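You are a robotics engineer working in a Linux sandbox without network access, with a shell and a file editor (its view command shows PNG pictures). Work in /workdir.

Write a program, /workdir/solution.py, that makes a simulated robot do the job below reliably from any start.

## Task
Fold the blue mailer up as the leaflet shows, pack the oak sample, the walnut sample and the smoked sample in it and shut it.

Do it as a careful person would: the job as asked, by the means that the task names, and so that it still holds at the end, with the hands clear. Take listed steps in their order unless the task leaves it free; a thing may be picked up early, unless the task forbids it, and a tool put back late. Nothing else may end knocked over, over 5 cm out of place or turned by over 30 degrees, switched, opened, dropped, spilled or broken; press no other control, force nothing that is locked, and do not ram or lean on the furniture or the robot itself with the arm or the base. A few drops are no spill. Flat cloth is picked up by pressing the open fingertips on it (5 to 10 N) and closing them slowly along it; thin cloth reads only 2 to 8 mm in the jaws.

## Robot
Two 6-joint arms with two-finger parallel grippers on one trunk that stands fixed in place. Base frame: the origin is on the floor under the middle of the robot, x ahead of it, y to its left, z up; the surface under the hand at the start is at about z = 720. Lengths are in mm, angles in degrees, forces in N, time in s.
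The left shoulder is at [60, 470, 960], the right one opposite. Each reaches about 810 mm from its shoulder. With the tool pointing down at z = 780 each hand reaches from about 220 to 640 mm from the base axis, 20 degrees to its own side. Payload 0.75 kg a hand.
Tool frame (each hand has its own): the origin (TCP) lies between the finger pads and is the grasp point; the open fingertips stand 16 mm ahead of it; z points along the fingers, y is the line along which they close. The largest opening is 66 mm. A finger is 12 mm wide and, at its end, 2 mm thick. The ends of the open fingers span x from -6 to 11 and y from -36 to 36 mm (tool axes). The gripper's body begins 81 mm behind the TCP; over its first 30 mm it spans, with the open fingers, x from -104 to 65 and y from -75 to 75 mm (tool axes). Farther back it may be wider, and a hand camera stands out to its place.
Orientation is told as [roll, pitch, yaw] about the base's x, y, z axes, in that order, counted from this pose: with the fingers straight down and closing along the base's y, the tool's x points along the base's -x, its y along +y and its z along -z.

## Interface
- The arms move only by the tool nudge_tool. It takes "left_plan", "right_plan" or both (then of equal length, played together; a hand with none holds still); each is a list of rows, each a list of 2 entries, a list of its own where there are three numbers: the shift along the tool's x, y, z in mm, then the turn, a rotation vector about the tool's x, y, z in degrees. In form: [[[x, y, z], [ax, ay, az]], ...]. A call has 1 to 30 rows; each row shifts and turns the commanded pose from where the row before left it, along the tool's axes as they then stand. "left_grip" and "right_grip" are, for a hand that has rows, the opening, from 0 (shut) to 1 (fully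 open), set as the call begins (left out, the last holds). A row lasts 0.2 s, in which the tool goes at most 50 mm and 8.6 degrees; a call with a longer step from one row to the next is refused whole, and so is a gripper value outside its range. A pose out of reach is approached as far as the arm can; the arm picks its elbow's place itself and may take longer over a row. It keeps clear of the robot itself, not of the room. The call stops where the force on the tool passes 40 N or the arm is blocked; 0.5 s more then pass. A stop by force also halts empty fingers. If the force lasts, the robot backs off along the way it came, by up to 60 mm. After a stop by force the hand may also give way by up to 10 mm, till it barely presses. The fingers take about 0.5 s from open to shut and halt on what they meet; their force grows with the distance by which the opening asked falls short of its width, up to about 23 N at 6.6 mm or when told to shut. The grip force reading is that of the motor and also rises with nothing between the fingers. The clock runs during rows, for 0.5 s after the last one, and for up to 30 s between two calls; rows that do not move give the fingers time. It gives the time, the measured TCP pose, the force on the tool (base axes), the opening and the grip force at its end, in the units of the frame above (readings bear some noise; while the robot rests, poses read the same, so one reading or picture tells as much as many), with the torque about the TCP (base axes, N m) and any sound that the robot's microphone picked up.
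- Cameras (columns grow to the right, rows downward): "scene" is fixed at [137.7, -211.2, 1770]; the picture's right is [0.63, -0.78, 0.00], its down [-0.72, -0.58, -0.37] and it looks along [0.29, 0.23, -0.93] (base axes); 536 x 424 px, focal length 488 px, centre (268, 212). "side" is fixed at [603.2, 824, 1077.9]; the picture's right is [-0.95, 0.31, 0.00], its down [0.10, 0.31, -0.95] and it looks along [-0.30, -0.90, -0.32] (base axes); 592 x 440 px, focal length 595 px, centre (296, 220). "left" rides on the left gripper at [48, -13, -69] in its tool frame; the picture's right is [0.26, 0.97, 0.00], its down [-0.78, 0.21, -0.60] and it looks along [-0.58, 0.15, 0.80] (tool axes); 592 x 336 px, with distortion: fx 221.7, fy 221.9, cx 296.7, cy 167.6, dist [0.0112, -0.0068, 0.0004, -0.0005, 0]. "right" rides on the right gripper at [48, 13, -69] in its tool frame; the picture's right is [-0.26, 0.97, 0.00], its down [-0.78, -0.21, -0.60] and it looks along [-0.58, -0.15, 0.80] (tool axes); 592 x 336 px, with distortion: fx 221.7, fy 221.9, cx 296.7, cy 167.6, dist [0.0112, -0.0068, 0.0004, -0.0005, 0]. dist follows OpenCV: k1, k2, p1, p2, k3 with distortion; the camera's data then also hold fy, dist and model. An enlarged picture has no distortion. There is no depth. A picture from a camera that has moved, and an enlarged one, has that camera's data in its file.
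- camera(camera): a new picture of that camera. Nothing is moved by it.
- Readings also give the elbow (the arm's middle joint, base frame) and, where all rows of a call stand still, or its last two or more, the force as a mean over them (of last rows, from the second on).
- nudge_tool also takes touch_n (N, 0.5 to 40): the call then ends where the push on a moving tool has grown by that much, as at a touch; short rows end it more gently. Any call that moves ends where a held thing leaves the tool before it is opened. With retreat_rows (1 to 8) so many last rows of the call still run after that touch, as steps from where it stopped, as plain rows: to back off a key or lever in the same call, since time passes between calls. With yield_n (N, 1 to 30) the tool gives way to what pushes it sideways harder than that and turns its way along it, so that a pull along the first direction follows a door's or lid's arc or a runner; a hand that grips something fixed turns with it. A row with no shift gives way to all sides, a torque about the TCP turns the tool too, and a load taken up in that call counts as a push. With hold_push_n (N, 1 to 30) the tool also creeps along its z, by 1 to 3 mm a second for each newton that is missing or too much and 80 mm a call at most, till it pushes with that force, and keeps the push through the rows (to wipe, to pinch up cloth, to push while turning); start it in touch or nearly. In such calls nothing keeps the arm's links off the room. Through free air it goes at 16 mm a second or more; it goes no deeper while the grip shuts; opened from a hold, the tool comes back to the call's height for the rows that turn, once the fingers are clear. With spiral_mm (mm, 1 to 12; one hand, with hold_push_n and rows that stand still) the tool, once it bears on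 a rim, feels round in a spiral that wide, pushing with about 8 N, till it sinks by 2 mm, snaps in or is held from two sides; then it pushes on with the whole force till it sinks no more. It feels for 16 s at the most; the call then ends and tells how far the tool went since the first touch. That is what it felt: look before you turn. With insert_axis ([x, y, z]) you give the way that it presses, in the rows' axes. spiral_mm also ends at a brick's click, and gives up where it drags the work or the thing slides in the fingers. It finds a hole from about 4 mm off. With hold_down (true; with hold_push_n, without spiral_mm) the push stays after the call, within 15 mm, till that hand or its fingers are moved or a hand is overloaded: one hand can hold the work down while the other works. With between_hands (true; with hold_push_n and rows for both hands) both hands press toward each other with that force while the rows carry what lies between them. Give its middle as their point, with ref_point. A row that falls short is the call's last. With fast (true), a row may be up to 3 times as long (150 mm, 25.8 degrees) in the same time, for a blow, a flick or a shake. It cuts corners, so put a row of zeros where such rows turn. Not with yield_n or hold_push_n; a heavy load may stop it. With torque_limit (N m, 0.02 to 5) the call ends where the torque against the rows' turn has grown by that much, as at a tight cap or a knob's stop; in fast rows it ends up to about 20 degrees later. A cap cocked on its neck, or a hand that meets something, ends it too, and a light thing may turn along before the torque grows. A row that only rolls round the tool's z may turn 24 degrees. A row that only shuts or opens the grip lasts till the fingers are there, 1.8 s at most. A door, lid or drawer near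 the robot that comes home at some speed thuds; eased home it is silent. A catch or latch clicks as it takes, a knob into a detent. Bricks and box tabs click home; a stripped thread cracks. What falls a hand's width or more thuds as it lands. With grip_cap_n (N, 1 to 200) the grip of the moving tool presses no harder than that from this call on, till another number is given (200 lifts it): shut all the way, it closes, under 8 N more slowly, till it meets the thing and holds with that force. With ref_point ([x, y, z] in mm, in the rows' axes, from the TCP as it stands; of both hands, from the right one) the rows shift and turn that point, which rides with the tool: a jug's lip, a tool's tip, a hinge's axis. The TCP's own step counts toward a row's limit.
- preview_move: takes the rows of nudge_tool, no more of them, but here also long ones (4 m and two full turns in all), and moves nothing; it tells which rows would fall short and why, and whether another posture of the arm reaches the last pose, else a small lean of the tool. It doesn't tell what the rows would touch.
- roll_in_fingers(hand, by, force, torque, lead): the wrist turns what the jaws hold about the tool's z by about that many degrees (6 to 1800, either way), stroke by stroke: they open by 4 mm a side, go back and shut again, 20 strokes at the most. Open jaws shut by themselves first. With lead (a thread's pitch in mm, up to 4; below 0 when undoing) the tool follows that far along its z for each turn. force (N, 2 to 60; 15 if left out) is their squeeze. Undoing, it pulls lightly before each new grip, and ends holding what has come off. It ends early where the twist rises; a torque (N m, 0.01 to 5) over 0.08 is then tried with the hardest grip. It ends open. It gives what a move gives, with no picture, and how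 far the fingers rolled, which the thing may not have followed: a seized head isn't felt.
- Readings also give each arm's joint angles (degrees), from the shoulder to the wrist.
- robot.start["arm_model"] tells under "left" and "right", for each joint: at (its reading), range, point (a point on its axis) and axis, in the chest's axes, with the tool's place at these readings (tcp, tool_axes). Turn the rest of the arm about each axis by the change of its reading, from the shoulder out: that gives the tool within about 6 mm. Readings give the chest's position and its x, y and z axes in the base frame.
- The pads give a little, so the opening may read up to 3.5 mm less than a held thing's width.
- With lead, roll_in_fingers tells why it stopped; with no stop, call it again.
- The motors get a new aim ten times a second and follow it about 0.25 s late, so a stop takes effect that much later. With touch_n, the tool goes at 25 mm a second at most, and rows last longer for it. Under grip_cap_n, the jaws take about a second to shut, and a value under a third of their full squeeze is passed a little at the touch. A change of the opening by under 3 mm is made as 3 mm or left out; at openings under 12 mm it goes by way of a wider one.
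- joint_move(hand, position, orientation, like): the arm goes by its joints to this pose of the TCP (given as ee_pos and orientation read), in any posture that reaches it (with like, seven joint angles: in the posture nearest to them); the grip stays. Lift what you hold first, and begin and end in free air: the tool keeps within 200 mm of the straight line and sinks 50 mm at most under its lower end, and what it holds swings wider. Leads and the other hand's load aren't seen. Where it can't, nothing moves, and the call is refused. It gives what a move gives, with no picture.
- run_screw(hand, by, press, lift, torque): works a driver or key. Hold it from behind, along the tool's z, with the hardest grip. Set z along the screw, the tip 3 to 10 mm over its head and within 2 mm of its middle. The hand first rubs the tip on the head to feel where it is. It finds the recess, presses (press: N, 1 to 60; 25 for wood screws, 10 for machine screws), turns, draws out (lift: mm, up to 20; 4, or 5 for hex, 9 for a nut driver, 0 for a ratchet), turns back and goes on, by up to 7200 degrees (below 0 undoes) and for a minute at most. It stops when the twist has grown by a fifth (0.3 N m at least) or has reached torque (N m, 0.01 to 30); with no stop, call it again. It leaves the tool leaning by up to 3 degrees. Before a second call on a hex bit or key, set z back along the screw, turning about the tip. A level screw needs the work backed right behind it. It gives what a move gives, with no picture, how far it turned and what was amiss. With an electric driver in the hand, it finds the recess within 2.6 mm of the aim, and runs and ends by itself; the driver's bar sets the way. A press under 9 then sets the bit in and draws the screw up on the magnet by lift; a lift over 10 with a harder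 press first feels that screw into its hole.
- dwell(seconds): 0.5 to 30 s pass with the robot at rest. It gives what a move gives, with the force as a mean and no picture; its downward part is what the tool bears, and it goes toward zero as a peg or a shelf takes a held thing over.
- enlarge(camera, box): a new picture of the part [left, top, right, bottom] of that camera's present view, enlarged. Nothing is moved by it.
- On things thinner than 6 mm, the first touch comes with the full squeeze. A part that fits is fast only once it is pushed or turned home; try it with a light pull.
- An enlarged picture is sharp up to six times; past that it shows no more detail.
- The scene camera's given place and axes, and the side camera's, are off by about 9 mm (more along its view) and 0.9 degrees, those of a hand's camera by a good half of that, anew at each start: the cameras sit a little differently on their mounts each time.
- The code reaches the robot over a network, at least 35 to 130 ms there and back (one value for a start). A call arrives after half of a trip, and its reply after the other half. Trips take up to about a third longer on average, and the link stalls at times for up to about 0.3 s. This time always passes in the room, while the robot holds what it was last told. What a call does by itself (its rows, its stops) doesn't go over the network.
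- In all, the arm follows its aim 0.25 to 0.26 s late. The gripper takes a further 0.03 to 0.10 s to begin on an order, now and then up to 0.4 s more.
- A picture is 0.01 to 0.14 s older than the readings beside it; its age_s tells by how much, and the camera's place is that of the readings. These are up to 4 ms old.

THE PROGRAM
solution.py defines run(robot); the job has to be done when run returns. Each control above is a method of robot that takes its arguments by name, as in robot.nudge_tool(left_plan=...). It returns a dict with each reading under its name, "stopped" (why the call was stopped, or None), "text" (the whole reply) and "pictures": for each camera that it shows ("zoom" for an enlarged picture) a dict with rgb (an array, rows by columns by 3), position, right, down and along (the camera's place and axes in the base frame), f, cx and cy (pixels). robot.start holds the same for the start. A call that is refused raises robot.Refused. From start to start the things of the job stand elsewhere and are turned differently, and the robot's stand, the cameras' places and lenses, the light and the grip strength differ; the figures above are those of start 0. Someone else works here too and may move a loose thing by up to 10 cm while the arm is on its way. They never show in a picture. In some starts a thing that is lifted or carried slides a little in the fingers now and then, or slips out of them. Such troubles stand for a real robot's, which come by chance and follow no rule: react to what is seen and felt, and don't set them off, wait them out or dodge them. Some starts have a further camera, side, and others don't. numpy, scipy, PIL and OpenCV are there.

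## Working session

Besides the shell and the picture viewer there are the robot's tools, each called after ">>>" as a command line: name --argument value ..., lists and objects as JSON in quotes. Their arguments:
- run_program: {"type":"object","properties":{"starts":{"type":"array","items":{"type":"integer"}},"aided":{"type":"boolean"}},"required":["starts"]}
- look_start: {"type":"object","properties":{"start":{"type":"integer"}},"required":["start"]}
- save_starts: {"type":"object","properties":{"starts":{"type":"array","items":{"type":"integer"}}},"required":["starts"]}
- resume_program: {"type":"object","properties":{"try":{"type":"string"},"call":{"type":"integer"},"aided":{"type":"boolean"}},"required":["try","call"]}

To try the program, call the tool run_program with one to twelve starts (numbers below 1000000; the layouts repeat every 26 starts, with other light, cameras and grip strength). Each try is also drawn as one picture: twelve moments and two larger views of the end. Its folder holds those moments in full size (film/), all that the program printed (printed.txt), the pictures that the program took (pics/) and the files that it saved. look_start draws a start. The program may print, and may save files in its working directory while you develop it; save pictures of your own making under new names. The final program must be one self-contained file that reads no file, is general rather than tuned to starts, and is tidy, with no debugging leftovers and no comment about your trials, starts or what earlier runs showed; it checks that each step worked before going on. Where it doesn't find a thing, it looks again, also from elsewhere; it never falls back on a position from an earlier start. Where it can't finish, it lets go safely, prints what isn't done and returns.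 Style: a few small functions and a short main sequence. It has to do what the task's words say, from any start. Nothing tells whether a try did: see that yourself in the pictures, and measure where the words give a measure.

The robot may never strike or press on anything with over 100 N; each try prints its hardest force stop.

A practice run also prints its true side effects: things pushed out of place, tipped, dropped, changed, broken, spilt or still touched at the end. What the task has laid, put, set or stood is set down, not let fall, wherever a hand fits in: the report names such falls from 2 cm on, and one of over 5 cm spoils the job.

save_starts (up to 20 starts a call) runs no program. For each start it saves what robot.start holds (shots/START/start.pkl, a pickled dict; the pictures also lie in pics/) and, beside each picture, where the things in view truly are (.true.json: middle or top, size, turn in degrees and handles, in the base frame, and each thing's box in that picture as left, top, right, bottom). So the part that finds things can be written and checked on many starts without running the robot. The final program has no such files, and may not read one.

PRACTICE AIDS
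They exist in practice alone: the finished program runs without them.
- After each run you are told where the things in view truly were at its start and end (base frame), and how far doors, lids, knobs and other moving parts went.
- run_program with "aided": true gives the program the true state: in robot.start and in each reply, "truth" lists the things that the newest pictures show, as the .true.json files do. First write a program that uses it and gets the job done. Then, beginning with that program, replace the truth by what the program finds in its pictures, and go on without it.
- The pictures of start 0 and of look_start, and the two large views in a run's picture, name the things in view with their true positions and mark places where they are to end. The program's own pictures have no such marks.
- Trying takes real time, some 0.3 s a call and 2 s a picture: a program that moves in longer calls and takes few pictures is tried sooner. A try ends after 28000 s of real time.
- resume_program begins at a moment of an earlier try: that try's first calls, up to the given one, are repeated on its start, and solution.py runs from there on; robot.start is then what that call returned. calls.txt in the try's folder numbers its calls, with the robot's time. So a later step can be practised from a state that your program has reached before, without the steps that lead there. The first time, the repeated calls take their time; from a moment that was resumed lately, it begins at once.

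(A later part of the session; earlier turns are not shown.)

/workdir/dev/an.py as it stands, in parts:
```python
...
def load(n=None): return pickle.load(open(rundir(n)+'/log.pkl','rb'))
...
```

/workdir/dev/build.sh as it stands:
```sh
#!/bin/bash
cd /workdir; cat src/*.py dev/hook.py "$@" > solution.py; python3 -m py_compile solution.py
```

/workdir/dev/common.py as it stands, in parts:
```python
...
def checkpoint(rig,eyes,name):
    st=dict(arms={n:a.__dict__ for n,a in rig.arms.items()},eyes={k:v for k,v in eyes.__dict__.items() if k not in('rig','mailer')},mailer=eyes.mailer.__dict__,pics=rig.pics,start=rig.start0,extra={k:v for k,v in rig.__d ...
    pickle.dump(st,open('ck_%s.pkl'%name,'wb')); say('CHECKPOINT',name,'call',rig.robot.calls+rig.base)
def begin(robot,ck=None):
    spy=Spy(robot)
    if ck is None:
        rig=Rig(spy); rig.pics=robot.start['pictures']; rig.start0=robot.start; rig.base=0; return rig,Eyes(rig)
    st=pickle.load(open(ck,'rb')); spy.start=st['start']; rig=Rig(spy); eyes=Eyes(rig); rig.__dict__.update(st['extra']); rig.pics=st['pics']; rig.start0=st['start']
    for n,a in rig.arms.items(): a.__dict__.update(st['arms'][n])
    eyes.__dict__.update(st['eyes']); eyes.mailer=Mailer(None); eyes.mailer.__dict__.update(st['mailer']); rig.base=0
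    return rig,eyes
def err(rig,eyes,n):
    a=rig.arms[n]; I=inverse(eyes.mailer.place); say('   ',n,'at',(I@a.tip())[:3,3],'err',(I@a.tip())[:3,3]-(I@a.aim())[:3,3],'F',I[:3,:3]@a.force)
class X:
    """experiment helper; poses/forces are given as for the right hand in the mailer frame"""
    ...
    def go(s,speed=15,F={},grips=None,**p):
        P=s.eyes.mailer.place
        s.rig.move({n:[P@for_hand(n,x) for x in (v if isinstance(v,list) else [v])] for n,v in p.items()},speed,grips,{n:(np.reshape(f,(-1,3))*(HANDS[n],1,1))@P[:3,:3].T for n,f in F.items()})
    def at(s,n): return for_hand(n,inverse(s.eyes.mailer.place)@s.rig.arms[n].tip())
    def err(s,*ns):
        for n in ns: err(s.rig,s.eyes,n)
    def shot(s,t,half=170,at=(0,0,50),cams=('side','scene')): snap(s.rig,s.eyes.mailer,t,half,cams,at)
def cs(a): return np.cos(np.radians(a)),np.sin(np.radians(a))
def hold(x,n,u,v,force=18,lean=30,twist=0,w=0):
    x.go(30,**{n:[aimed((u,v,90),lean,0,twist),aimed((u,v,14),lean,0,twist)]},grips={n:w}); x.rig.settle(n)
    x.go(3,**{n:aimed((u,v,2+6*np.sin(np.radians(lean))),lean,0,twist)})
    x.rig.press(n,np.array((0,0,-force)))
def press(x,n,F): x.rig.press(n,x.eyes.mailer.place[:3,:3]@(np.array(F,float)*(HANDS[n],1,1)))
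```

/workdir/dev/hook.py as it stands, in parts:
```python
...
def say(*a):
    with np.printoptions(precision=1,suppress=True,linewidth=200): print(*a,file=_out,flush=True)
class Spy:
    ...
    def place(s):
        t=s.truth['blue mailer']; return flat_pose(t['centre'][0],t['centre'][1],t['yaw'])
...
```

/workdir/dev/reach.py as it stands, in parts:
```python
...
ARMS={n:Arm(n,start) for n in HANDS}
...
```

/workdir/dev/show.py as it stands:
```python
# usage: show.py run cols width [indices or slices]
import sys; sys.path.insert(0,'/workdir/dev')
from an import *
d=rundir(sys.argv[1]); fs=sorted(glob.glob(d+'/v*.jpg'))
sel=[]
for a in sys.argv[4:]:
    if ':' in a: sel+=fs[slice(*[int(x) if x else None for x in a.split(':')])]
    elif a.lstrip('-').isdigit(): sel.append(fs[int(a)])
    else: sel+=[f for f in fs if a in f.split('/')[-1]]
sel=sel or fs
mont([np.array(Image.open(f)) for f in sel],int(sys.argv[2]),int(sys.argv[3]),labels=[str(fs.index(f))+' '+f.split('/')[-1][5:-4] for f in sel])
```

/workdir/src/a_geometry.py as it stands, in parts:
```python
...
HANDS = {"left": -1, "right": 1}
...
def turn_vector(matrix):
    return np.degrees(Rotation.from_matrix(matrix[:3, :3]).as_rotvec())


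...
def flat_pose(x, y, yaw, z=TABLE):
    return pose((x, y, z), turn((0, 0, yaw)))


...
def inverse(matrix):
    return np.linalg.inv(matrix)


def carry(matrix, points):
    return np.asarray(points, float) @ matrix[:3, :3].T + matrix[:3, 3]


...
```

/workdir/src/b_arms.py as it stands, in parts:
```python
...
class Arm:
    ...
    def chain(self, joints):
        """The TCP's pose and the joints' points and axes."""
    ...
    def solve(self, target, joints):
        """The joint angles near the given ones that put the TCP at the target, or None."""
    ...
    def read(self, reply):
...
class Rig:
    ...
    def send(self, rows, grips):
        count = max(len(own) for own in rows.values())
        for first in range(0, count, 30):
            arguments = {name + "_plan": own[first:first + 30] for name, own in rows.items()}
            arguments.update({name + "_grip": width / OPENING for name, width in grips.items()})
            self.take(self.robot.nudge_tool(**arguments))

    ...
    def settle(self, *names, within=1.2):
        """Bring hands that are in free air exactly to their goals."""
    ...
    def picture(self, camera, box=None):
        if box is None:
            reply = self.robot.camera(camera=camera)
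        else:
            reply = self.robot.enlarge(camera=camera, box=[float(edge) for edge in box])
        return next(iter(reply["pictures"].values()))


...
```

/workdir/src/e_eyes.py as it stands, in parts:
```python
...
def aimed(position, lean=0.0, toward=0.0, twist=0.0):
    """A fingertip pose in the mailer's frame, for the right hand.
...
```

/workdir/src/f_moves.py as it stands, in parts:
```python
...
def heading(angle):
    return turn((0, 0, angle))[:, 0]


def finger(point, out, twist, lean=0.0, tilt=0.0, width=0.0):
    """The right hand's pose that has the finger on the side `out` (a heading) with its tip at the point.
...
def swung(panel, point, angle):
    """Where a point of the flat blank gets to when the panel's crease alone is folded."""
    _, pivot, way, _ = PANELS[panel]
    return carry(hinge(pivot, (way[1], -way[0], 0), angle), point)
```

```bash
cd /workdir; cat > dev/tq.py <<'E'
exec(open('/workdir/dev/reach.py').read())
L=pickle.load(open(glob.glob('/workdir/runs/%s*/joints.pkl'%sys.argv[1])[0],'rb')); n=sys.argv[2]; a=ARMS[n]
np.set_printoptions(precision=2,suppress=True,linewidth=200,sign=' ')
D=[];T=[]
for r in L:
    r=r[n]; tool,pts,ax=a.chain(r['q']); lev=np.cross(ax,tool[:3,3]-pts)/1000
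    tau=-(lev@r['F']+ax@r['M']); D.append(r['cmd']-r['q']); T.append(tau)
D=np.array(D);T=np.array(T)
if len(sys.argv)>3:
    for d,t,r in zip(D,T,L): print(d,t,r[n]['push'].round())
for j in range(6):
    A=np.c_[D[:,j],np.ones(len(D))]; c,*_=np.linalg.lstsq(A,T[:,j],rcond=None); print(j,'Nm/deg %.3f  deg/Nm %.3f off %.2f rms %.3f'%(c[0],1/c[0],c[1],np.std(A@c-T[:,j])),'range',D[:,j].min().round(2),D[:,j].max().round(2))
E
python3 dev/tq.py 016 right v | tail -40
```

```text
[ 0.27  0.14 -0.09 -0.62  0.11  0.25] [-0.12 -0.14  1.1  -0.12  0.88 -0.1 ] [ 0.  0.  0.]
[ 0.26  0.16 -0.09 -0.62  0.09  0.25] [-0.26 -0.15  1.19 -0.17  0.94 -0.08] [ 0.  0.  0.]
[ 0.22  0.87 -0.41  0.07  0.01 -0.19] [ 0.14  0.22 -1.27  0.1  -1.16 -0.08] [ 0.  0.  0.]
[ 0.25  0.42 -0.2  -0.04 -0.26 -0.15] [ 0.23 -0.99 -3.46  0.25 -2.37 -0.02] [ 0.  0.  0.]
[ 0.26 -0.75 -0.09 -0.4   0.17 -0.07] [ 0.7   0.23  3.59  0.01  2.81 -0.15] [ 0.  0.  0.]
[ 0.21 -0.74 -0.39 -0.32 -0.3  -0.03] [ 0.56 -2.42 -1.7   0.17 -0.3  -0.11] [ 0.  0.  0.]
[ 0.22 -0.63  0.21 -0.31 -0.03 -0.05] [-0.08 -0.09  2.26 -0.24  1.95 -0.11] [ 0.  0.  0.]
[ 0.08  0.66 -0.6  -0.19 -0.02 -0.11] [ 0.08 -0.83 -3.34  0.07 -2.34 -0.03] [ 0.  0.  0.]
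[ 0.09  0.64 -0.27 -0.1  -0.24 -0.16] [ 0.22 -0.7  -3.31  0.22 -2.46  0.03] [ 0.  0.  0.]
[ 0.23 -1.04  1.27 -0.24 -0.48  0.5 ] [ 0.84  1.63  4.14  0.38  2.71  0.16] [ 0.  0.  0.]
[ 0.93 -0.34  1.29  0.17  0.09  0.07] [ 1.25  3.42  4.67  0.39  2.42  0.08] [-10.  -0.   0.]
[ 0.79 -0.46  1.23  0.1   0.32  0.03] [ 1.6   0.7   2.49  0.67  1.91  0.13] [-10.  -0.   0.]
[ 0.8  -0.57  1.19  0.07  0.5   0.05] [ 1.95  1.15  3.5   0.68  2.56  0.1 ] [-10.  -0.   0.]
[ 0.86 -0.73  1.06 -0.03  0.69  0.17] [ 1.46  1.64  5.26  0.36  3.7   0.09] [-10.  -0.   0.]
[ 0.89 -1.06  1.2  -0.05  0.7   0.19] [ 1.51  0.59  4.42  0.41  3.58  0.06] [-10.  -0.   0.]
[ 0.95 -1.12  1.07 -0.06  0.73  0.24] [ 1.2   0.15  3.43  0.39  2.97  0.09] [-10.  -0.   1.]
[ 1.01 -0.96  0.86 -0.08  0.75  0.3 ] [ 2.05  0.65  4.7   0.64  3.76  0.11] [-10.  -0.   1.]
[ 0.42 -0.63  0.09  0.21  0.47  0.29] [ 0.55  0.25  3.27  0.28  2.59  0.12] [-10.  -0.   0.]
[ 0.03 -0.85  0.04 -0.22  0.25  0.48] [-0.29 -0.12  3.24 -0.04  2.73  0.13] [-10.  -0.  -0.]
[-0.36 -1.11 -0.58 -0.2   0.15  0.43] [-0.01 -1.92 -0.92  0.15  0.18  0.11] [ 0.  0.  0.]
[-0.67  0.58 -0.69 -1.15 -0.18  0.23] [-0.5   0.36 -1.52  0.43 -0.84 -0.03] [ 0.  0.  0.]
[-0.58 -0.74 -0.54 -1.14 -0.3   0.77] [-0.4  -2.07 -1.61  0.37  0.49 -0.11] [ 0.  0.  0.]
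[-0.57 -0.65  0.35 -1.59 -0.51  1.05] [ 0.74 -0.55  1.08 -0.39  0.87 -0.13] [ 0.  0.  0.]
[-0.54  0.07 -0.27 -1.56 -0.61  1.28] [-0.65  0.19 -1.84  0.56 -0.87  0.06] [ 0.  0.  0.]
[-0.18 -1.12  0.63 -1.46 -0.54  1.26] [ 0.48 -1.33  0.93 -0.18  0.95  0.06] [ 0.  0.  0.]
[-0.69 -0.93  0.49 -0.98 -0.42  0.97] [ 0.39 -1.09  1.47 -0.24  1.02  0.15] [ 0.  0.  0.]
[-0.46  0.64 -0.46 -0.69 -0.6   0.35] [ 0.28  1.96 -1.8   0.49 -0.98 -0.16] [ 0.  0.  0.]
[ 1.37  0.56 -0.15 -0.38 -0.38  0.41] [ 1.95  1.69 -2.61  1.11 -0.15  0.13] [-0.  3.  0.]
[ 1.65  0.86 -0.13 -0.36 -0.25  0.1 ] [ 2.6   2.93 -1.5   0.51 -0.18 -0.11] [-1.  8. -4.]
[ 2.11  1.07 -0.15 -0.39 -0.34  0.2 ] [ 3.34  4.22 -1.15  0.45 -0.07 -0.18] [-1. 14. -8.]
[ 2.56  0.93 -0.26 -0.44 -0.39  0.47] [ 3.54  3.33 -2.26  0.78  0.21 -0.15] [-2. 20. -8.]
[ 1.86 -1.11 -0.14  0.06  0.3   0.43] [ 3.78 -2.57 -1.24  0.65  2.76 -0.06] [-1. 12.  0.]
[ 1.86 -0.68  0.59 -0.35  0.46  0.42] [ 3.5  -1.82  0.45  0.2   3.1   0.08] [-1. 12.  0.]
[ 1.83 -0.64  0.44 -0.92  0.69  1.  ] [ 3.3  -1.52  0.8   0.07  2.84  0.1 ] [-1. 12.  0.]
0 Nm/deg 1.416  deg/Nm 0.706 off 0.19 rms 0.546 range -0.69 2.56
1 Nm/deg 1.024  deg/Nm 0.976 off 0.36 rms 1.375 range -1.12 1.07
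2 Nm/deg 3.315  deg/Nm 0.302 off 0.23 rms 1.506 range -0.69 1.29
3 Nm/deg 0.265  deg/Nm 3.775 off 0.35 rms 0.302 range -1.59 0.21
4 Nm/deg 2.922  deg/Nm 0.342 off 0.94 rms 1.211 range -0.61 0.75
5 Nm/deg 0.063  deg/Nm 15.950 off -0.03 rms 0.101 range -0.19 1.28
```

```bash
cd /workdir; cat > dev/tq2.py <<'E'
exec(open('/workdir/dev/reach.py').read())
np.set_printoptions(precision=2,suppress=True,linewidth=200,sign=' ')
L=[r for k in sys.argv[1:] for r in pickle.load(open(glob.glob('/workdir/runs/%s*/joints.pkl'%k)[0],'rb'))]
for n in HANDS:
  a=ARMS[n]; seen=set(); R=[]
  for r in L:
    r=r[n]; k=tuple(r['cmd'].round(3))
    if k not in seen: seen.add(k); R.append(r)
  print(n,len(R))
  for model in('pinv','full','reg1','reg3'):
    A=[];B=[]
    for r in R:
        tool,pts,ax=a.chain(r['q']); lev=np.cross(ax,tool[:3,3]-pts)/1000; d=r['cmd']-r['q']
        if model=='pinv': G=np.linalg.pinv(lev)
        elif model=='full': G=np.linalg.inv(np.c_[lev,ax])[:3]
        else:
            J=np.c_[lev,ax]; lam=np.diag([0,0,0,1,1,1.])*(1 if model=='reg1' else 0.1); G=np.linalg.solve(J.T@J+lam,J.T)[:3]
        A.append(-G*d); B.append(r['F'])
    A=np.vstack(A);B=np.concatenate(B); c,*_=np.linalg.lstsq(A,B,rcond=None); print(model,'K Nm/deg',c,'rms',np.std(A@c-B).round(2),np.std(B).round(1))
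print([ (r['right']['F'].round(0),r['right']['M']) for r in L[-8:]])
E
python3 dev/tq2.py 016
```

```text
left 8
pinv K Nm/deg [     0.99      3.29      1.74      9.92     -1.79 -11459.92] rms 2.64 8.9
full K Nm/deg [ 1.02  2.71 -0.1   0.55 -0.96 -0.41] rms 3.76 8.9
reg1 K Nm/deg [ 0.9   3.18  0.7  15.16 -1.14 14.54] rms 2.74 8.9
reg3 K Nm/deg [ 1.28  2.8  -0.32  1.26 -1.07 -0.19] rms 3.71 8.9
right 32
pinv K Nm/deg [    1.94     2.17     2.96    -2.51     3.57 -5373.18] rms 3.09 7.6
full K Nm/deg [ 1.54  2.79  0.86 -0.59 -0.51  0.3 ] rms 3.11 7.6
reg1 K Nm/deg [ 1.86  2.7   2.6  -2.15  2.95 -0.3 ] rms 3.03 7.6
reg3 K Nm/deg [ 1.6   3.02  1.29 -0.97 -0.75  0.17] rms 3.04 7.6
[(array([-5., -5., 11.]), array([-0.36,  0.11, -0.06])), (array([ -5., -13.,  11.]), array([-0.26, -0.02,  0.2 ])), (array([ -3., -12.,  14.]), array([-0.39,  0.02, -0.08])), (array([ -2., -14.,  19.]), array([-0.79,  0.05, -0.1 ])), (array([ -4., -17.,  17.]), array([-0.74, -0.04, -0.15])), (array([  4., -12.,  -7.]), array([-0.22,  0.15,  0.09])), (array([ 6., -8., -8.]), array([-0.52, -0.24, -0.04])), (array([ 6., -7., -7.]), array([-0.38, -0.25, -0.05]))]
```

```bash
cd /workdir; cat > dev/e8.py <<'E'

def run(robot):
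    rig,eyes=begin(robot,'/workdir/runs/009_start25/ck_cal.pkl'); x=X(rig,eyes); n='right'
    for a in rig.arms.values(): a.push=np.zeros(3)
    a=rig.arms[n]
    def probe(amp):
        base=a.command.copy()
        for j in range(6):
            for s in(1,-1,0):
                c=base.copy(); c[j]+=s*amp[j]; st=inverse(a.chain(a.command)[0])@a.chain(c)[0]; a.command=c
                rig.send({n:[[st[:3,3].tolist(),turn_vector(st).tolist()]]+[[[0,0,0],[0,0,0]]]*3},{})
    x.go(30,right=[aimed((260,-20,90),0,0,-60),aimed((260,-20,12),0,0,-60)],grips={n:0}); rig.settle(n)
    x.go(3,right=aimed((260,-20,0),0,0,-60)); rig.press(n,np.array((0,0,-15.)))
    probe([1,.6,.6,1,1,2])
    x.go(10,right=aimed((260,-20,60),0,0,-60),F={n:(0,0,0)})
    probe([1,1.5,1.5,1.5,1.5,2])
E
dev/build.sh dev/common.py dev/e8.py
```

```text
(no output)
```

>>> resume_program --try "009_start25" --call 70

```text
start 25: the program ran to its end; ended at 132 s after 45 calls; force stops 0; side effects: none; picture: runs/017_start25/film.png
truly, at the start (base frame, mm): blue mailer middle [312.0, -28.0, 721.0], turned -84.0 degrees; oak sample middle [549.0, 376.0, 728.0], turned 162.0 degrees; blue mailer inside top [316.0, -27.0, 723.0], turned -84.0 degrees; walnut sample middle [514.0, 273.0, 728.0], turned 127.0 degrees; smoked sample middle [447.0, -216.0, 728.0], turned -90.0 degrees; blue mailer right outer wall middle [324.0, -146.0, 721.0], turned to -0.0 degrees (shut 90.0, open 0.0); blue mailer back wall middle [393.0, -19.0, 721.0], turned to -0.0 degrees (shut 90.0, open 0.0); blue mailer right back ear middle [403.0, -126.0, 721.0], turned to 0.0 degrees (shut 90.0, open 0.0); blue mailer right wall top middle [327.0, -180.0, 721.0], turned to -0.0 degrees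 (shut 90.0, open 0.0); blue mailer front wall middle [230.0, -36.0, 721.0], turned to 0.0 degrees (shut 90.0, open 0.0); blue mailer right front ear middle [242.0, -143.0, 721.0], turned to -0.0 degrees (shut 90.0, open 0.0); blue mailer right inner wall middle [330.0, -212.0, 721.0], turned to -0.0 degrees (shut 90.0, open 0.0); blue mailer lid middle [473.0, -11.0, 721.0], turned to -0.0 degrees (shut 90.0, open 0.0); blue mailer right lid wing middle [483.0, -110.0, 721.0], turned to 0.0 degrees (shut 90.0, open 0.0); blue mailer left inner wall middle [293.0, 157.0, 721.0], turned to -0.0 degrees (shut 90.0, open 0.0); blue mailer left back ear middle [381.0, 87.0, 721.0], turned to 0.0 degrees (shut 90.0, open 0.0)
truly, at the end (base frame, mm): blue mailer middle [312.0, -28.0, 721.0], turned -84.0 degrees; oak sample middle [549.0, 376.0, 728.0], turned 162.0 degrees; blue mailer inside top [316.0, -27.0, 723.0], turned -84.0 degrees; walnut sample middle [514.0, 273.0, 728.0], turned 127.0 degrees; smoked sample middle [447.0, -216.0, 728.0], turned -90.0 degrees; blue mailer right inner wall middle [330.0, -212.0, 721.0], turned to -0.0 degrees (shut 90.0, open 0.0); blue mailer right wall top middle [327.0, -180.0, 721.0], turned to -0.0 degrees (shut 90.0, open 0.0); blue mailer right outer wall middle [324.0, -146.0, 721.0], turned to -0.0 degrees (shut 90.0, open 0.0); blue mailer right front ear middle [242.0, -143.0, 721.0], turned to -0.0 degrees (shut 90.0, open 0.0); blue mailer right back ear middle [403.0, -126.0, 721.0], turned to 0.0 degrees (shut 90.0, open 0.0); blue mailer right lid wing middle [483.0, -110.0, 721.0], turned to 0.0 degrees (shut 90.0, open 0.0); blue mailer front wall middle [230.0, -36.0, 721.0], turned to 0.0 degrees (shut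 90.0, open 0.0); blue mailer back wall middle [393.0, -19.0, 721.0], turned to -0.0 degrees (shut 90.0, open 0.0); blue mailer left inner wall middle [293.0, 157.0, 721.0], turned to -0.0 degrees (shut 90.0, open 0.0); brass wing nut middle [348.0, 468.0, 730.0], turned -20.0 degrees; blue mailer left wall top middle [296.0, 125.0, 721.0], turned to -0.0 degrees (shut 90.0, open 0.0)
truly, parts that move: blue mailer right outer wall turns from 90 (shut) to 0 (open) degrees: -0 at the start, -0 to -0 on the way, -0 at the end; blue mailer back wall turns from 90 (shut) to 0 (open) degrees: -0 at the start, -0 to -0 on the way, -0 at the end; blue mailer right back ear turns from 90 (shut) to 0 (open) degrees: 0 at the start, 0 to 0 on the way, 0 at the end; blue mailer right wall top turns from 90 (shut) to 0 (open) degrees: -0 at the start, -0 to -0 on the way, -0 at the end; blue mailer front wall turns from 90 (shut) to 0 (open) degrees: 0 at the start, 0 to 0 on the way, 0 at the end; blue mailer right front ear turns from 90 (shut) to 0 (open) degrees: -0 at the start, -0 to -0 on the way, -0 at the end; blue mailer right inner wall turns from 90 (shut) to 0 (open) degrees: -0 at the start, -0 to -0 on the way, -0 at the end; blue mailer lid turns from 90 (shut) to 0 (open) degrees: -0 at the start, -0 to -0 on the way, -0 at the end
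```

```bash
cd /workdir; python3 dev/tq.py 017 right v | tail -46 | cut -c1-80; python3 dev/tq2.py 017 | grep -A4 right
```

```text
[-0.27 -0.58  0.32 -0.94  0.4   0.51] [-0.01 -0.55  1.93 -0.06  1.12 -0.06] [ 0.
[-0.31  0.54 -0.19 -1.1  -0.28  0.5 ] [ 0.03  0.12 -2.13 -0.09 -1.24 -0.08] [ 0.
[-0.27  1.84  0.14 -1.09 -0.28  0.53] [-0.22  5.83 -0.   -0.17 -1.33 -0.07] [  0
[ 0.69  1.77  0.3  -0.88 -0.57  0.51] [ 0.95  5.86 -0.74  0.12 -1.81 -0.14] [  0
[-1.27  1.76  0.31 -1.09 -0.58  0.64] [-1.35  6.36  0.46 -0.4  -1.39  0.03] [  0
[-0.27  1.76  0.31 -1.09 -0.58  0.64] [-0.05  6.26  1.76 -0.06 -0.68 -0.05] [  0
[-0.27  2.36  0.31 -1.09 -0.58  0.64] [ 0.12  7.53  0.94 -0.1  -1.42 -0.1 ] [  0
[-0.27  1.16  0.31 -1.09 -0.58  0.64] [-0.54  4.5   1.75 -0.22 -0.25 -0.06] [  0
[-0.26  1.8   0.24 -1.09 -0.44  0.63] [-0.01  6.16  1.58 -0.02 -0.73 -0.02] [  0
[-0.26  1.88  0.65 -1.08 -0.13  0.64] [ 0.03  5.59  1.58  0.05 -0.43  0.04] [  0
[-0.26  1.68 -0.11 -1.09 -0.87  0.65] [ 0.38  4.53 -2.24  0.18 -2.23  0.05] [  0
[-0.26  1.65  0.57 -1.09 -1.02  0.65] [-0.01  6.22 -0.63 -0.04 -1.79 -0.02] [  0
[-0.12  1.64  0.57 -0.53 -1.02  0.56] [ 0.26  6.27 -0.48  0.13 -1.69  0.01] [  0
[-0.32  1.64  0.58 -1.87 -1.02  0.7 ] [-0.4   6.5   0.57 -0.39 -1.39 -0.21] [  0
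[-0.32  1.64  0.58 -0.87 -1.02  0.7 ] [-0.02  6.74  0.29  0.01 -1.52  0.01] [  0
[-0.32  1.66  0.56 -0.88 -0.03  0.6 ] [-0.24  6.85  2.69  0.03 -0.32  0.09] [  0
[-0.31  1.72  0.47 -0.88 -1.9   0.61] [ 0.18  8.42  0.42  0.12 -2.11  0.02] [  0
[-0.32  1.77  0.37 -0.88 -0.74  0.6 ] [ 0.11  7.5   0.3   0.08 -1.63  0.05] [  0
[-0.37  1.76  0.38 -0.8  -0.76  0.88] [-0.12  6.35  0.59  0.19 -1.3   0.17] [  0
[-0.34  1.77  0.37 -0.79 -0.73 -0.3 ] [ 0.19  6.67  0.92 -0.27 -1.26 -0.27] [  0
[-0.32  1.77  0.37 -0.86 -0.74  0.79] [ 0.09  6.66  0.36  0.22 -1.46  0.16] [  0
[-0.31 -0.36 -0.64 -0.84  0.32  0.5 ] [-0.29 -1.48 -1.16 -0.12 -0.08  0.01] [ 0.
[ 0.23 -0.28 -0.6  -0.69  0.3   0.42] [ 0.27 -1.76 -1.15  0.15 -0.05  0.05] [ 0.
[-0.37 -0.22 -0.51 -0.85  0.35  0.45] [-0.31 -1.34 -1.87 -0.18 -0.58 -0.06] [ 0.
[-0.07 -0.28 -0.37 -1.02  0.57  0.28] [ 0.06 -0.74 -1.54 -0.05 -0.57 -0.07] [ 0.
[-0.11  0.3  -0.29 -0.83  0.41  0.49] [ 0.2  -0.08 -2.1   0.02 -1.17 -0.06] [ 0.
[-0.12 -0.66 -0.27 -0.87  0.64  0.41] [-0.21 -1.09  0.26 -0.14  0.59 -0.08] [ 0.
[-0.08  0.32 -0.27 -0.87  0.28  0.55] [ 0.02  0.05 -2.02  0.09 -1.12  0.06] [ 0.
[-0.09  0.18  0.69 -0.85  0.25  0.53] [ 0.35  1.16  1.11  0.09  0.33 -0.01] [ 0.
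[-0.07  0.13 -0.39 -0.73  0.38  0.46] [-0.12 -0.48 -2.3  -0.   -1.24  0.05] [ 0.
[-0.06  0.18  0.29 -0.72  0.45  0.45] [ 0.31  0.57  0.01  0.18 -0.14  0.06] [ 0.
[-0.07  0.14  0.25 -0.78  0.33  0.45] [ 0.22  0.59  0.9   0.09  0.4  -0.02] [ 0.
[-0.11  0.09  0.3  -0.81  0.44  0.32] [ 0.28  0.76  0.76  0.01  0.2  -0.08] [ 0.
[-0.12  0.11  0.29 -0.72  0.42  0.4 ] [-0.19  0.12 -0.56 -0.16 -0.29 -0.07] [ 0.
[-0.1   0.12  0.23 -0.72  0.47  0.44] [ 0.24  0.55 -0.22  0.06 -0.27 -0.02] [ 0.
[-0.08  0.14  0.26 -0.71  0.02  0.52] [ 0.01  0.33  0.17  0.11 -0.09  0.08] [ 0.
[-0.18  0.08  0.25 -0.72  0.39  0.44] [ 0.18  0.35  0.8   0.11  0.38  0.05] [ 0.
[-0.2   0.12  0.18 -0.73  0.29  0.62] [ 0.17  0.41 -0.65  0.25 -0.52  0.15] [ 0.
[-0.2   0.01  0.22 -0.87  0.7   0.23] [ 0.    0.88  1.13 -0.07  0.4  -0.08] [ 0.
[-0.23  0.07  0.14 -0.87  0.51  1.2 ] [-0.06  0.24  0.08  0.23  0.04  0.19] [ 0.
0 Nm/deg 0.985  deg/Nm 1.015 off 0.22 rms 0.207 range -1.27 0.69
1 Nm/deg 3.423  deg/Nm 0.292 off 0.21 rms 0.842 range -0.85 2.36
2 Nm/deg 2.673  deg/Nm 0.374 off -0.41 rms 0.864 range -0.64 0.69
3 Nm/deg 0.380  deg/Nm 2.630 off 0.35 rms 0.127 range -1.87 -0.53
4 Nm/deg 1.100  deg/Nm 0.909 off -0.50 rms 0.528 range -1.9 0.7
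5 Nm/deg 0.287  deg/Nm 3.485 off -0.16 rms 0.072 range -0.3 1.2
right 33
pinv K Nm/deg [   0.95    3.47    2.09   -2.37    1.92 5411.33] rms 2.13 9.0
full K Nm/deg [ 0.76  3.65  1.93  6.63  0.92  0.82] rms 2.16 9.0
reg1 K Nm/deg [ 1.04  3.57  1.92  0.4   1.63  2.38] rms 2.11 9.0
reg3 K Nm/deg [ 0.92  3.71  2.07  1.08  0.95  1.28] rms 2.13 9.0
```

```bash
cd /workdir; sed -i 's/^SOFTNESS = .*/SOFTNESS = np.array([0.85, 0.29, 0.4, 2.5, 0.95, 3.5])   # how far each joint gives, degrees per N m/' src/b_arms.py
cat > dev/e6.py <<'E'

def catch(x,n,panel,point,out,twist,lean,tilt,tops,push=7,lift=3,off=4,cams=('side',),at=(60,100,30),half=170):
    rig=x.rig; o=heading(out); P=np.array([*point,0.3]); w=66
    f=lambda p: finger(p,out,twist,lean,tilt,w)
    tipnow=lambda: carry(x.at(n),inverse(f((0,0,0)))[:3,3])
    x.go(30,**{n:[f(P+off*o+(0,0,60)),f(P+off*o+(0,0,8))]},grips={n:w}); rig.settle(n,within=0.8)
    x.go(3,**{n:f(P+off*o)}); say('landed',tipnow()-P)
    x.go(1,**{n:f(P)},F={n:-push*o}); d=tipnow()-P; say('butted',d,d@o); x.err('left','right')
    a0=0
    for top in tops:
        A=np.linspace(a0,top,6)[1:]; a0=top
        x.go(4,**{n:[f(swung(panel,P,a)) for a in A]},F={n:[swung(panel,P-push*o+(0,0,lift*min(a/10,1)),a)-swung(panel,P,a) for a in A]}); x.err(n); x.shot('lift%d'%top,half,at,cams)
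    return f,P
def run(robot):
    rig,eyes=begin(robot,'/workdir/runs/009_start25/ck_cal.pkl'); x=X(rig,eyes)
    for a in rig.arms.values(): a.push=np.zeros(3)
    hold(x,'left',-15,-20,15,w=60); x.err('left')
    f,P=catch(x,'right','back',(98,109.2),86,-4,10,0,(10,20,30,40),half=70,at=(90,100,20))
    x.go(4,right=[f(swung('back',P+(0,d,0),a)) for a,d in((30,1),(20,2),(15,3))],F={'right':(0,0,0)})
    x.go(8,right=[f(swung('back',P+(35,3,0),15)),f(swung('back',P+(45,3,40),15))]); x.shot('rel',170,(60,100,30),('side',))
    checkpoint(rig,eyes,'a')
E
dev/build.sh dev/common.py dev/e6.py
```

```text
(no output)
```

>>> resume_program --try "009_start25" --call 70 --aided true

```text
start 25: the program ran to its end; ended at 103 s after 27 calls; force stops 0; side effects: post box is still touched; picture: runs/018_start25/film.png
truly, at the start (base frame, mm): blue mailer middle [312.0, -28.0, 721.0], turned -84.0 degrees; oak sample middle [549.0, 376.0, 728.0], turned 162.0 degrees; blue mailer inside top [316.0, -27.0, 723.0], turned -84.0 degrees; walnut sample middle [514.0, 273.0, 728.0], turned 127.0 degrees; smoked sample middle [447.0, -216.0, 728.0], turned -90.0 degrees; blue mailer right outer wall middle [324.0, -146.0, 721.0], turned to -0.0 degrees (shut 90.0, open 0.0); blue mailer back wall middle [393.0, -19.0, 721.0], turned to -0.0 degrees (shut 90.0, open 0.0); blue mailer right back ear middle [403.0, -126.0, 721.0], turned to 0.0 degrees (shut 90.0, open 0.0); blue mailer right wall top middle [327.0, -180.0, 721.0], turned to -0.0 degrees (shut 90.0, open 0.0); blue mailer front wall middle [230.0, -36.0, 721.0], turned to 0.0 degrees (shut 90.0, open 0.0); blue mailer right front ear middle [242.0, -143.0, 721.0], turned to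 -0.0 degrees (shut 90.0, open 0.0); blue mailer right inner wall middle [330.0, -212.0, 721.0], turned to -0.0 degrees (shut 90.0, open 0.0); blue mailer lid middle [473.0, -11.0, 721.0], turned to -0.0 degrees (shut 90.0, open 0.0); blue mailer right lid wing middle [483.0, -110.0, 721.0], turned to 0.0 degrees (shut 90.0, open 0.0); blue mailer left inner wall middle [293.0, 157.0, 721.0], turned to -0.0 degrees (shut 90.0, open 0.0); blue mailer left back ear middle [381.0, 87.0, 721.0], turned to 0.0 degrees (shut 90.0, open 0.0)
truly, at the end (base frame, mm): blue mailer middle [309.0, -31.0, 721.0], turned -86.0 degrees; oak sample middle [549.0, 376.0, 728.0], turned 162.0 degrees; blue mailer inside top [313.0, -31.0, 723.0], turned -86.0 degrees; walnut sample middle [514.0, 273.0, 728.0], turned 127.0 degrees; smoked sample middle [447.0, -216.0, 728.0], turned -90.0 degrees; blue mailer front wall middle [227.0, -36.0, 721.0], turned to 0.0 degrees (shut 90.0, open 0.0); blue mailer right back ear middle [396.0, -133.0, 722.0], turned to 0.8 degrees (shut 90.0, open 0.0); blue mailer back wall middle [391.0, -26.0, 721.0], turned to -0.0 degrees (shut 90.0, open 0.0); blue mailer right outer wall middle [316.0, -150.0, 721.0], turned to 0.0 degrees (shut 90.0, open 0.0); blue mailer right wall top middle [319.0, -184.0, 722.0], turned to -0.0 degrees (shut 90.0, open 0.0); blue mailer right lid wing middle [477.0, -120.0, 722.0], turned to -0.0 degrees (shut 90.0, open 0.0); blue mailer right front ear middle [235.0, -143.0, 722.0], turned to 0.0 degrees (shut 90.0, open 0.0); blue mailer right inner wall middle [321.0, -216.0, 722.0], turned to -0.0 degrees (shut 90.0, open 0.0); blue mailer left outer wall middle [301.0, 88.0, 722.0], turned to 0.0 degrees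 (shut 90.0, open 0.0); blue mailer left front ear middle [221.0, 71.0, 722.0], turned to 0.0 degrees (shut 90.0, open 0.0); blue mailer left back ear middle [382.0, 81.0, 722.0], turned to 0.0 degrees (shut 90.0, open 0.0)
truly, parts that move: blue mailer right outer wall turns from 90 (shut) to 0 (open) degrees: -0 at the start, -0 to -0 on the way, 0 at the end; blue mailer back wall turns from 90 (shut) to 0 (open) degrees: -0 at the start, -0 to 12.4 on the way, -0 at the end; blue mailer right back ear turns from 90 (shut) to 0 (open) degrees: 0 at the start, 0 to 3 on the way, 0.8 at the end; blue mailer right wall top turns from 90 (shut) to 0 (open) degrees: -0 at the start, -0 to -0 on the way, -0 at the end; blue mailer front wall turns from 90 (shut) to 0 (open) degrees: 0 at the start, 0 to 0 on the way, 0 at the end; blue mailer right front ear turns from 90 (shut) to 0 (open) degrees: -0 at the start, -0 to -0 on the way, 0 at the end; blue mailer right inner wall turns from 90 (shut) to 0 (open) degrees: -0 at the start, -0 to -0 on the way, -0 at the end; blue mailer lid turns from 90 (shut) to 0 (open) degrees: -0 at the start, -0 to 0.5 on the way, 0.5 at the end
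```

```bash
cd /workdir; cat runs/018_start25/log.txt; python3 dev/show.py 018 3 450
```

```text
    left at [ 16.  -19.2   6.8] err [1.  0.8 1.8] F [-6.7 -2.3 24.3]
landed [-0.8  4.8  1. ]
butted [-1.5 -0.6  0.9] -0.718487945448134
    left at [ 16.1 -19.2   6.6] err [1.1 0.8 1.6] F [-6.9 -1.  26.2]
    right at [93.9 76.3  7.3] err [-1.9 -0.5  1.3] F [-5.7 18.7 -3.5]
    right at [96.3 73.1 14. ] err [ 0.6 -3.  -2.1] F [-1.6 15.1 -6.5]
#18 lift10 bw=6.0 rbe=0.9 box [[310.0, -30.0, 721.0], -85.0, 0]
    right at [98.4 69.  21. ] err [ 2.6 -4.8 -4.9] F [-4.5 20.3 -6.2]
#20 lift20 bw=12.4 rbe=3.0 box [[309.0, -31.0, 721.0], -86.0, 0]
    right at [81.3 39.2 27.3] err [-14.4 -30.4  -7.7] F [-7.5  9.5 -5.7]
#22 lift30 lid=0.5 rbe=0.8 box [[309.0, -31.0, 721.0], -86.0, 0]
    right at [83.4 34.8 33.5] err [-12.4 -29.2  -9.9] F [-7.7 10.1 -5.4]
#24 lift40 lid=0.5 rbe=0.8 box [[309.0, -31.0, 721.0], -86.0, 0]
#27 rel rbe=0.8 box [[309.0, -31.0, 721.0], -86.0, 0]
CHECKPOINT a call 27
```

View /workdir/dev/a.png

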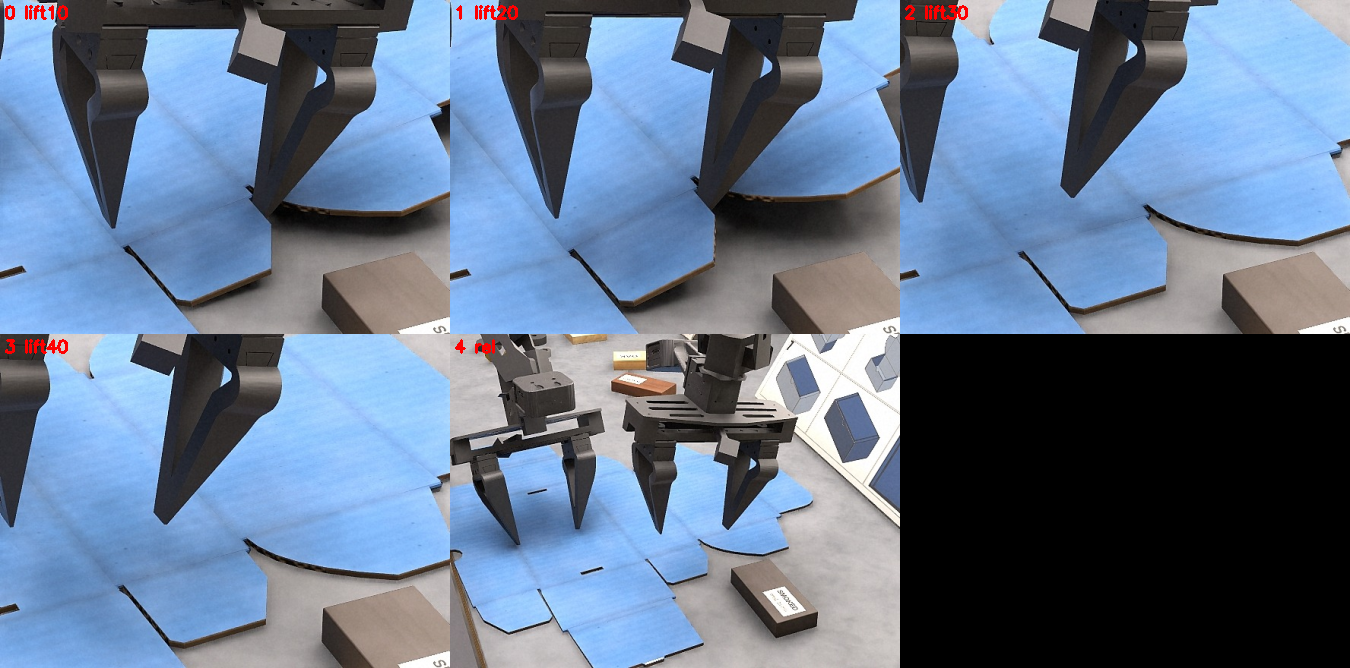

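```bash
cd /workdir; python3 - <<'E'
s=open('dev/e6.py').read()
i=s.index('def run')
open('dev/common.py','a').write(s[:i])
E
cat >> dev/common.py <<'E'
def retruth(x):
    """dev only: take the mailer's change of place from the truth"""
    rig=x.rig; rig.picture('side'); now=rig.robot.place()
    if not hasattr(rig,'tfix'): rig.tfix=rig.place0@inverse(flat_pose(312,-28,-84))
    x.eyes.mailer.place=rig.tfix@now
E
cat > dev/e9.py <<'E'

def run(robot):
    rig,eyes=begin(robot,'/workdir/runs/009_start25/ck_cal.pkl'); x=X(rig,eyes); rig.place0=eyes.mailer.place.copy()
    for a in rig.arms.values(): a.push=np.zeros(3)
    hold(x,'left',-15,-20,12,w=60); x.err('left')
    f,P=catch(x,'right','back',(92,200.8),71,-19,10,20,(40,),push=4,lift=1.2)
    x.go(6,right=[f(swung('back',P,a)) for a in(30,20,15)],F={'right':[(0,-3,0),(0,-2,0),(0,0,0)]})
    x.go(6,right=[f(swung('back',P+(5,15,0),a)) for a in(15,1)]); x.shot('rel',170,(60,100,30),('side',))
    x.go(4,right=[f(swung('back',P+(-2,-7,0),1))]); x.shot('under',70,(90,190,20),('side',))
    for A in((10,20,30),(40,50,60),(70,80,90)):
        x.go(8,right=[f(swung('back',P+(-2,-7-min(a,60)/6,0),a)) for a in A],F={'right':[(0,-2*cs(a)[1],1.2*cs(a)[0]) for a in A]}); x.err('right'); x.shot('at%d'%A[-1],170,(60,100,60),('side',))
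    x.go(8,right=[f(swung('back',P+(-2,-17,0),a)) for a in(70,50,30,20)],F={'right':(0,0,0)}); x.shot('rel',170,(60,100,60),('side',))
    checkpoint(rig,eyes,'a')
E
dev/build.sh dev/common.py dev/e9.py
```

```text
(no output)
```

>>> resume_program --try "009_start25" --call 70 --aided true

```text
start 25: the program ran to its end; ended at 119 s after 31 calls; force stops 0; side effects: post box is still touched; picture: runs/019_start25/film.png
truly, at the start (base frame, mm): blue mailer middle [312.0, -28.0, 721.0], turned -84.0 degrees; oak sample middle [549.0, 376.0, 728.0], turned 162.0 degrees; blue mailer inside top [316.0, -27.0, 723.0], turned -84.0 degrees; walnut sample middle [514.0, 273.0, 728.0], turned 127.0 degrees; smoked sample middle [447.0, -216.0, 728.0], turned -90.0 degrees; blue mailer right outer wall middle [324.0, -146.0, 721.0], turned to -0.0 degrees (shut 90.0, open 0.0); blue mailer back wall middle [393.0, -19.0, 721.0], turned to -0.0 degrees (shut 90.0, open 0.0); blue mailer right back ear middle [403.0, -126.0, 721.0], turned to 0.0 degrees (shut 90.0, open 0.0); blue mailer right wall top middle [327.0, -180.0, 721.0], turned to -0.0 degrees (shut 90.0, open 0.0); blue mailer front wall middle [230.0, -36.0, 721.0], turned to 0.0 degrees (shut 90.0, open 0.0); blue mailer right front ear middle [242.0, -143.0, 721.0], turned to -0.0 degrees (shut 90.0, open 0.0); blue mailer right inner wall middle [330.0, -212.0, 721.0], turned to -0.0 degrees (shut 90.0, open 0.0); blue mailer lid middle [473.0, -11.0, 721.0], turned to -0.0 degrees (shut 90.0, open 0.0); blue mailer right lid wing middle [483.0, -110.0, 721.0], turned to 0.0 degrees (shut 90.0, open 0.0); blue mailer left inner wall middle [293.0, 157.0, 721.0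], turned to -0.0 degrees (shut 90.0, open 0.0); blue mailer left back ear middle [381.0, 87.0, 721.0], turned to 0.0 degrees (shut 90.0, open 0.0)
truly, at the end (base frame, mm): blue mailer middle [312.0, -30.0, 721.0], turned -85.0 degrees; oak sample middle [549.0, 376.0, 728.0], turned 162.0 degrees; blue mailer inside top [316.0, -29.0, 723.0], turned -85.0 degrees; walnut sample middle [514.0, 273.0, 728.0], turned 127.0 degrees; smoked sample middle [447.0, -216.0, 728.0], turned -90.0 degrees; blue mailer right lid wing middle [460.0, -116.0, 789.0], turned to 1.4 degrees (shut 90.0, open 0.0); blue mailer front wall middle [230.0, -37.0, 722.0], turned to 0.1 degrees (shut 90.0, open 0.0); blue mailer lid middle [451.0, -17.0, 788.0], turned to 0.9 degrees (shut 90.0, open 0.0); blue mailer right back ear middle [396.0, -130.0, 739.0], turned to 0.0 degrees (shut 90.0, open 0.0); blue mailer back wall middle [387.0, -23.0, 740.0], turned to 36.5 degrees (shut 90.0, open 0.0); blue mailer tuck flap middle [512.0, -11.0, 835.0], turned to -0.3 degrees (shut 90.0, open 0.0); blue mailer right outer wall middle [322.0, -148.0, 722.0], turned to 0.0 degrees (shut 90.0, open 0.0); blue mailer right front ear middle [241.0, -144.0, 722.0], turned to 0.0 degrees (shut 90.0, open 0.0); blue mailer left outer wall middle [301.0, 89.0, 722.0], turned to 0.0 degrees (shut 90.0, open 0.0); blue mailer left front ear middle [221.0, 70.0, 722.0], turned to 0.0 degrees (shut 90.0, open 0.0); blue mailer right wall top middle [326.0, -182.0, 722.0], turned to -0.0 degrees (shut 90.0, open 0.0)
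truly, parts that move: blue mailer right outer wall turns from 90 (shut) to 0 (open) degrees: -0 at the start, -0 to -0 on the way, 0 at the end; blue mailer back wall turns from 90 (shut) to 0 (open) degrees: -0 at the start, -0 to 83.5 on the way, 36.5 at the end; blue mailer right back ear turns from 90 (shut) to 0 (open) degrees: 0 at the start, 0 to 0 on the way, 0 at the end; blue mailer right wall top turns from 90 (shut) to 0 (open) degrees: -0 at the start, -0 to -0 on the way, -0 at the end; blue mailer front wall turns from 90 (shut) to 0 (open) degrees: 0 at the start, 0 to 0.1 on the way, 0.1 at the end; blue mailer right front ear turns from 90 (shut) to 0 (open) degrees: -0 at the start, -0 to -0 on the way, 0 at the end; blue mailer right inner wall turns from 90 (shut) to 0 (open) degrees: -0 at the start, -0 to -0 on the way, -0 at the end; blue mailer lid turns from 90 (shut) to 0 (open) degrees: -0 at the start, -0.4 to 11.8 on the way, 0.9 at the end
```

```bash
cd /workdir; cat runs/019_start25/log.txt; python3 dev/show.py 019 4 400
```

```text
    left at [ 17.1 -19.1   6.6] err [2.1 0.9 1.6] F [-3.4  0.3 21. ]
landed [-0.6  4.7  1.5]
butted [-2.4  1.4  1.6] 0.51689253203867
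    left at [ 17.2 -19.2   6.6] err [2.2 0.8 1.6] F [-2.8 -1.  21.7]
    right at [ 73.7 173.7   9.9] err [-2.5  1.5  1.9] F [-0.7  9.5 -3.1]
    right at [ 65.8 121.8  93.3] err [-10.4 -16.3 -11. ] F [-6.2 12.8 -3.5]
#18 lift40 bw=3.2 lid=-0.4 rlw=1.0 box [[312.0, -30.0, 721.0], -85.0, 0]
#21 rel bw=3.2 lid=-0.4 rlw=1.0 tf=-0.3 box [[312.0, -30.0, 721.0], -85.0, 0]
#23 under bw=3.2 lid=-0.4 rlw=1.0 tf=-0.3 box [[312.0, -30.0, 721.0], -85.0, 0]
    right at [ 78.7 149.3  76. ] err [ 4.5  6.9 -0.9] F [-5.4 15.6 -3.6]
#25 at30 bw=23.1 lid=11.8 rlw=4.9 tf=-0.3 box [[312.0, -30.0, 721.0], -85.0, 0]
    right at [ 75.9  91.2 121.2] err [ 1.7  1.1 -2. ] F [-3.5 11.4 -2. ]
#27 at60 bw=54.2 lid=10.7 rlw=5.7 tf=-0.3 box [[312.0, -30.0, 721.0], -85.0, 0]
    right at [ 74.9  25.7 139.8] err [ 0.7  1.5 -1.7] F [-6.1 12.6 -3.4]
#29 at90 bw=83.5 lid=8.6 rlw=7.6 tf=-0.3 box [[312.0, -30.0, 721.0], -85.0, 0]
#31 rel bw=36.5 lid=0.9 rlw=1.4 tf=-0.3 box [[312.0, -30.0, 721.0], -85.0, 0]
CHECKPOINT a call 31
```

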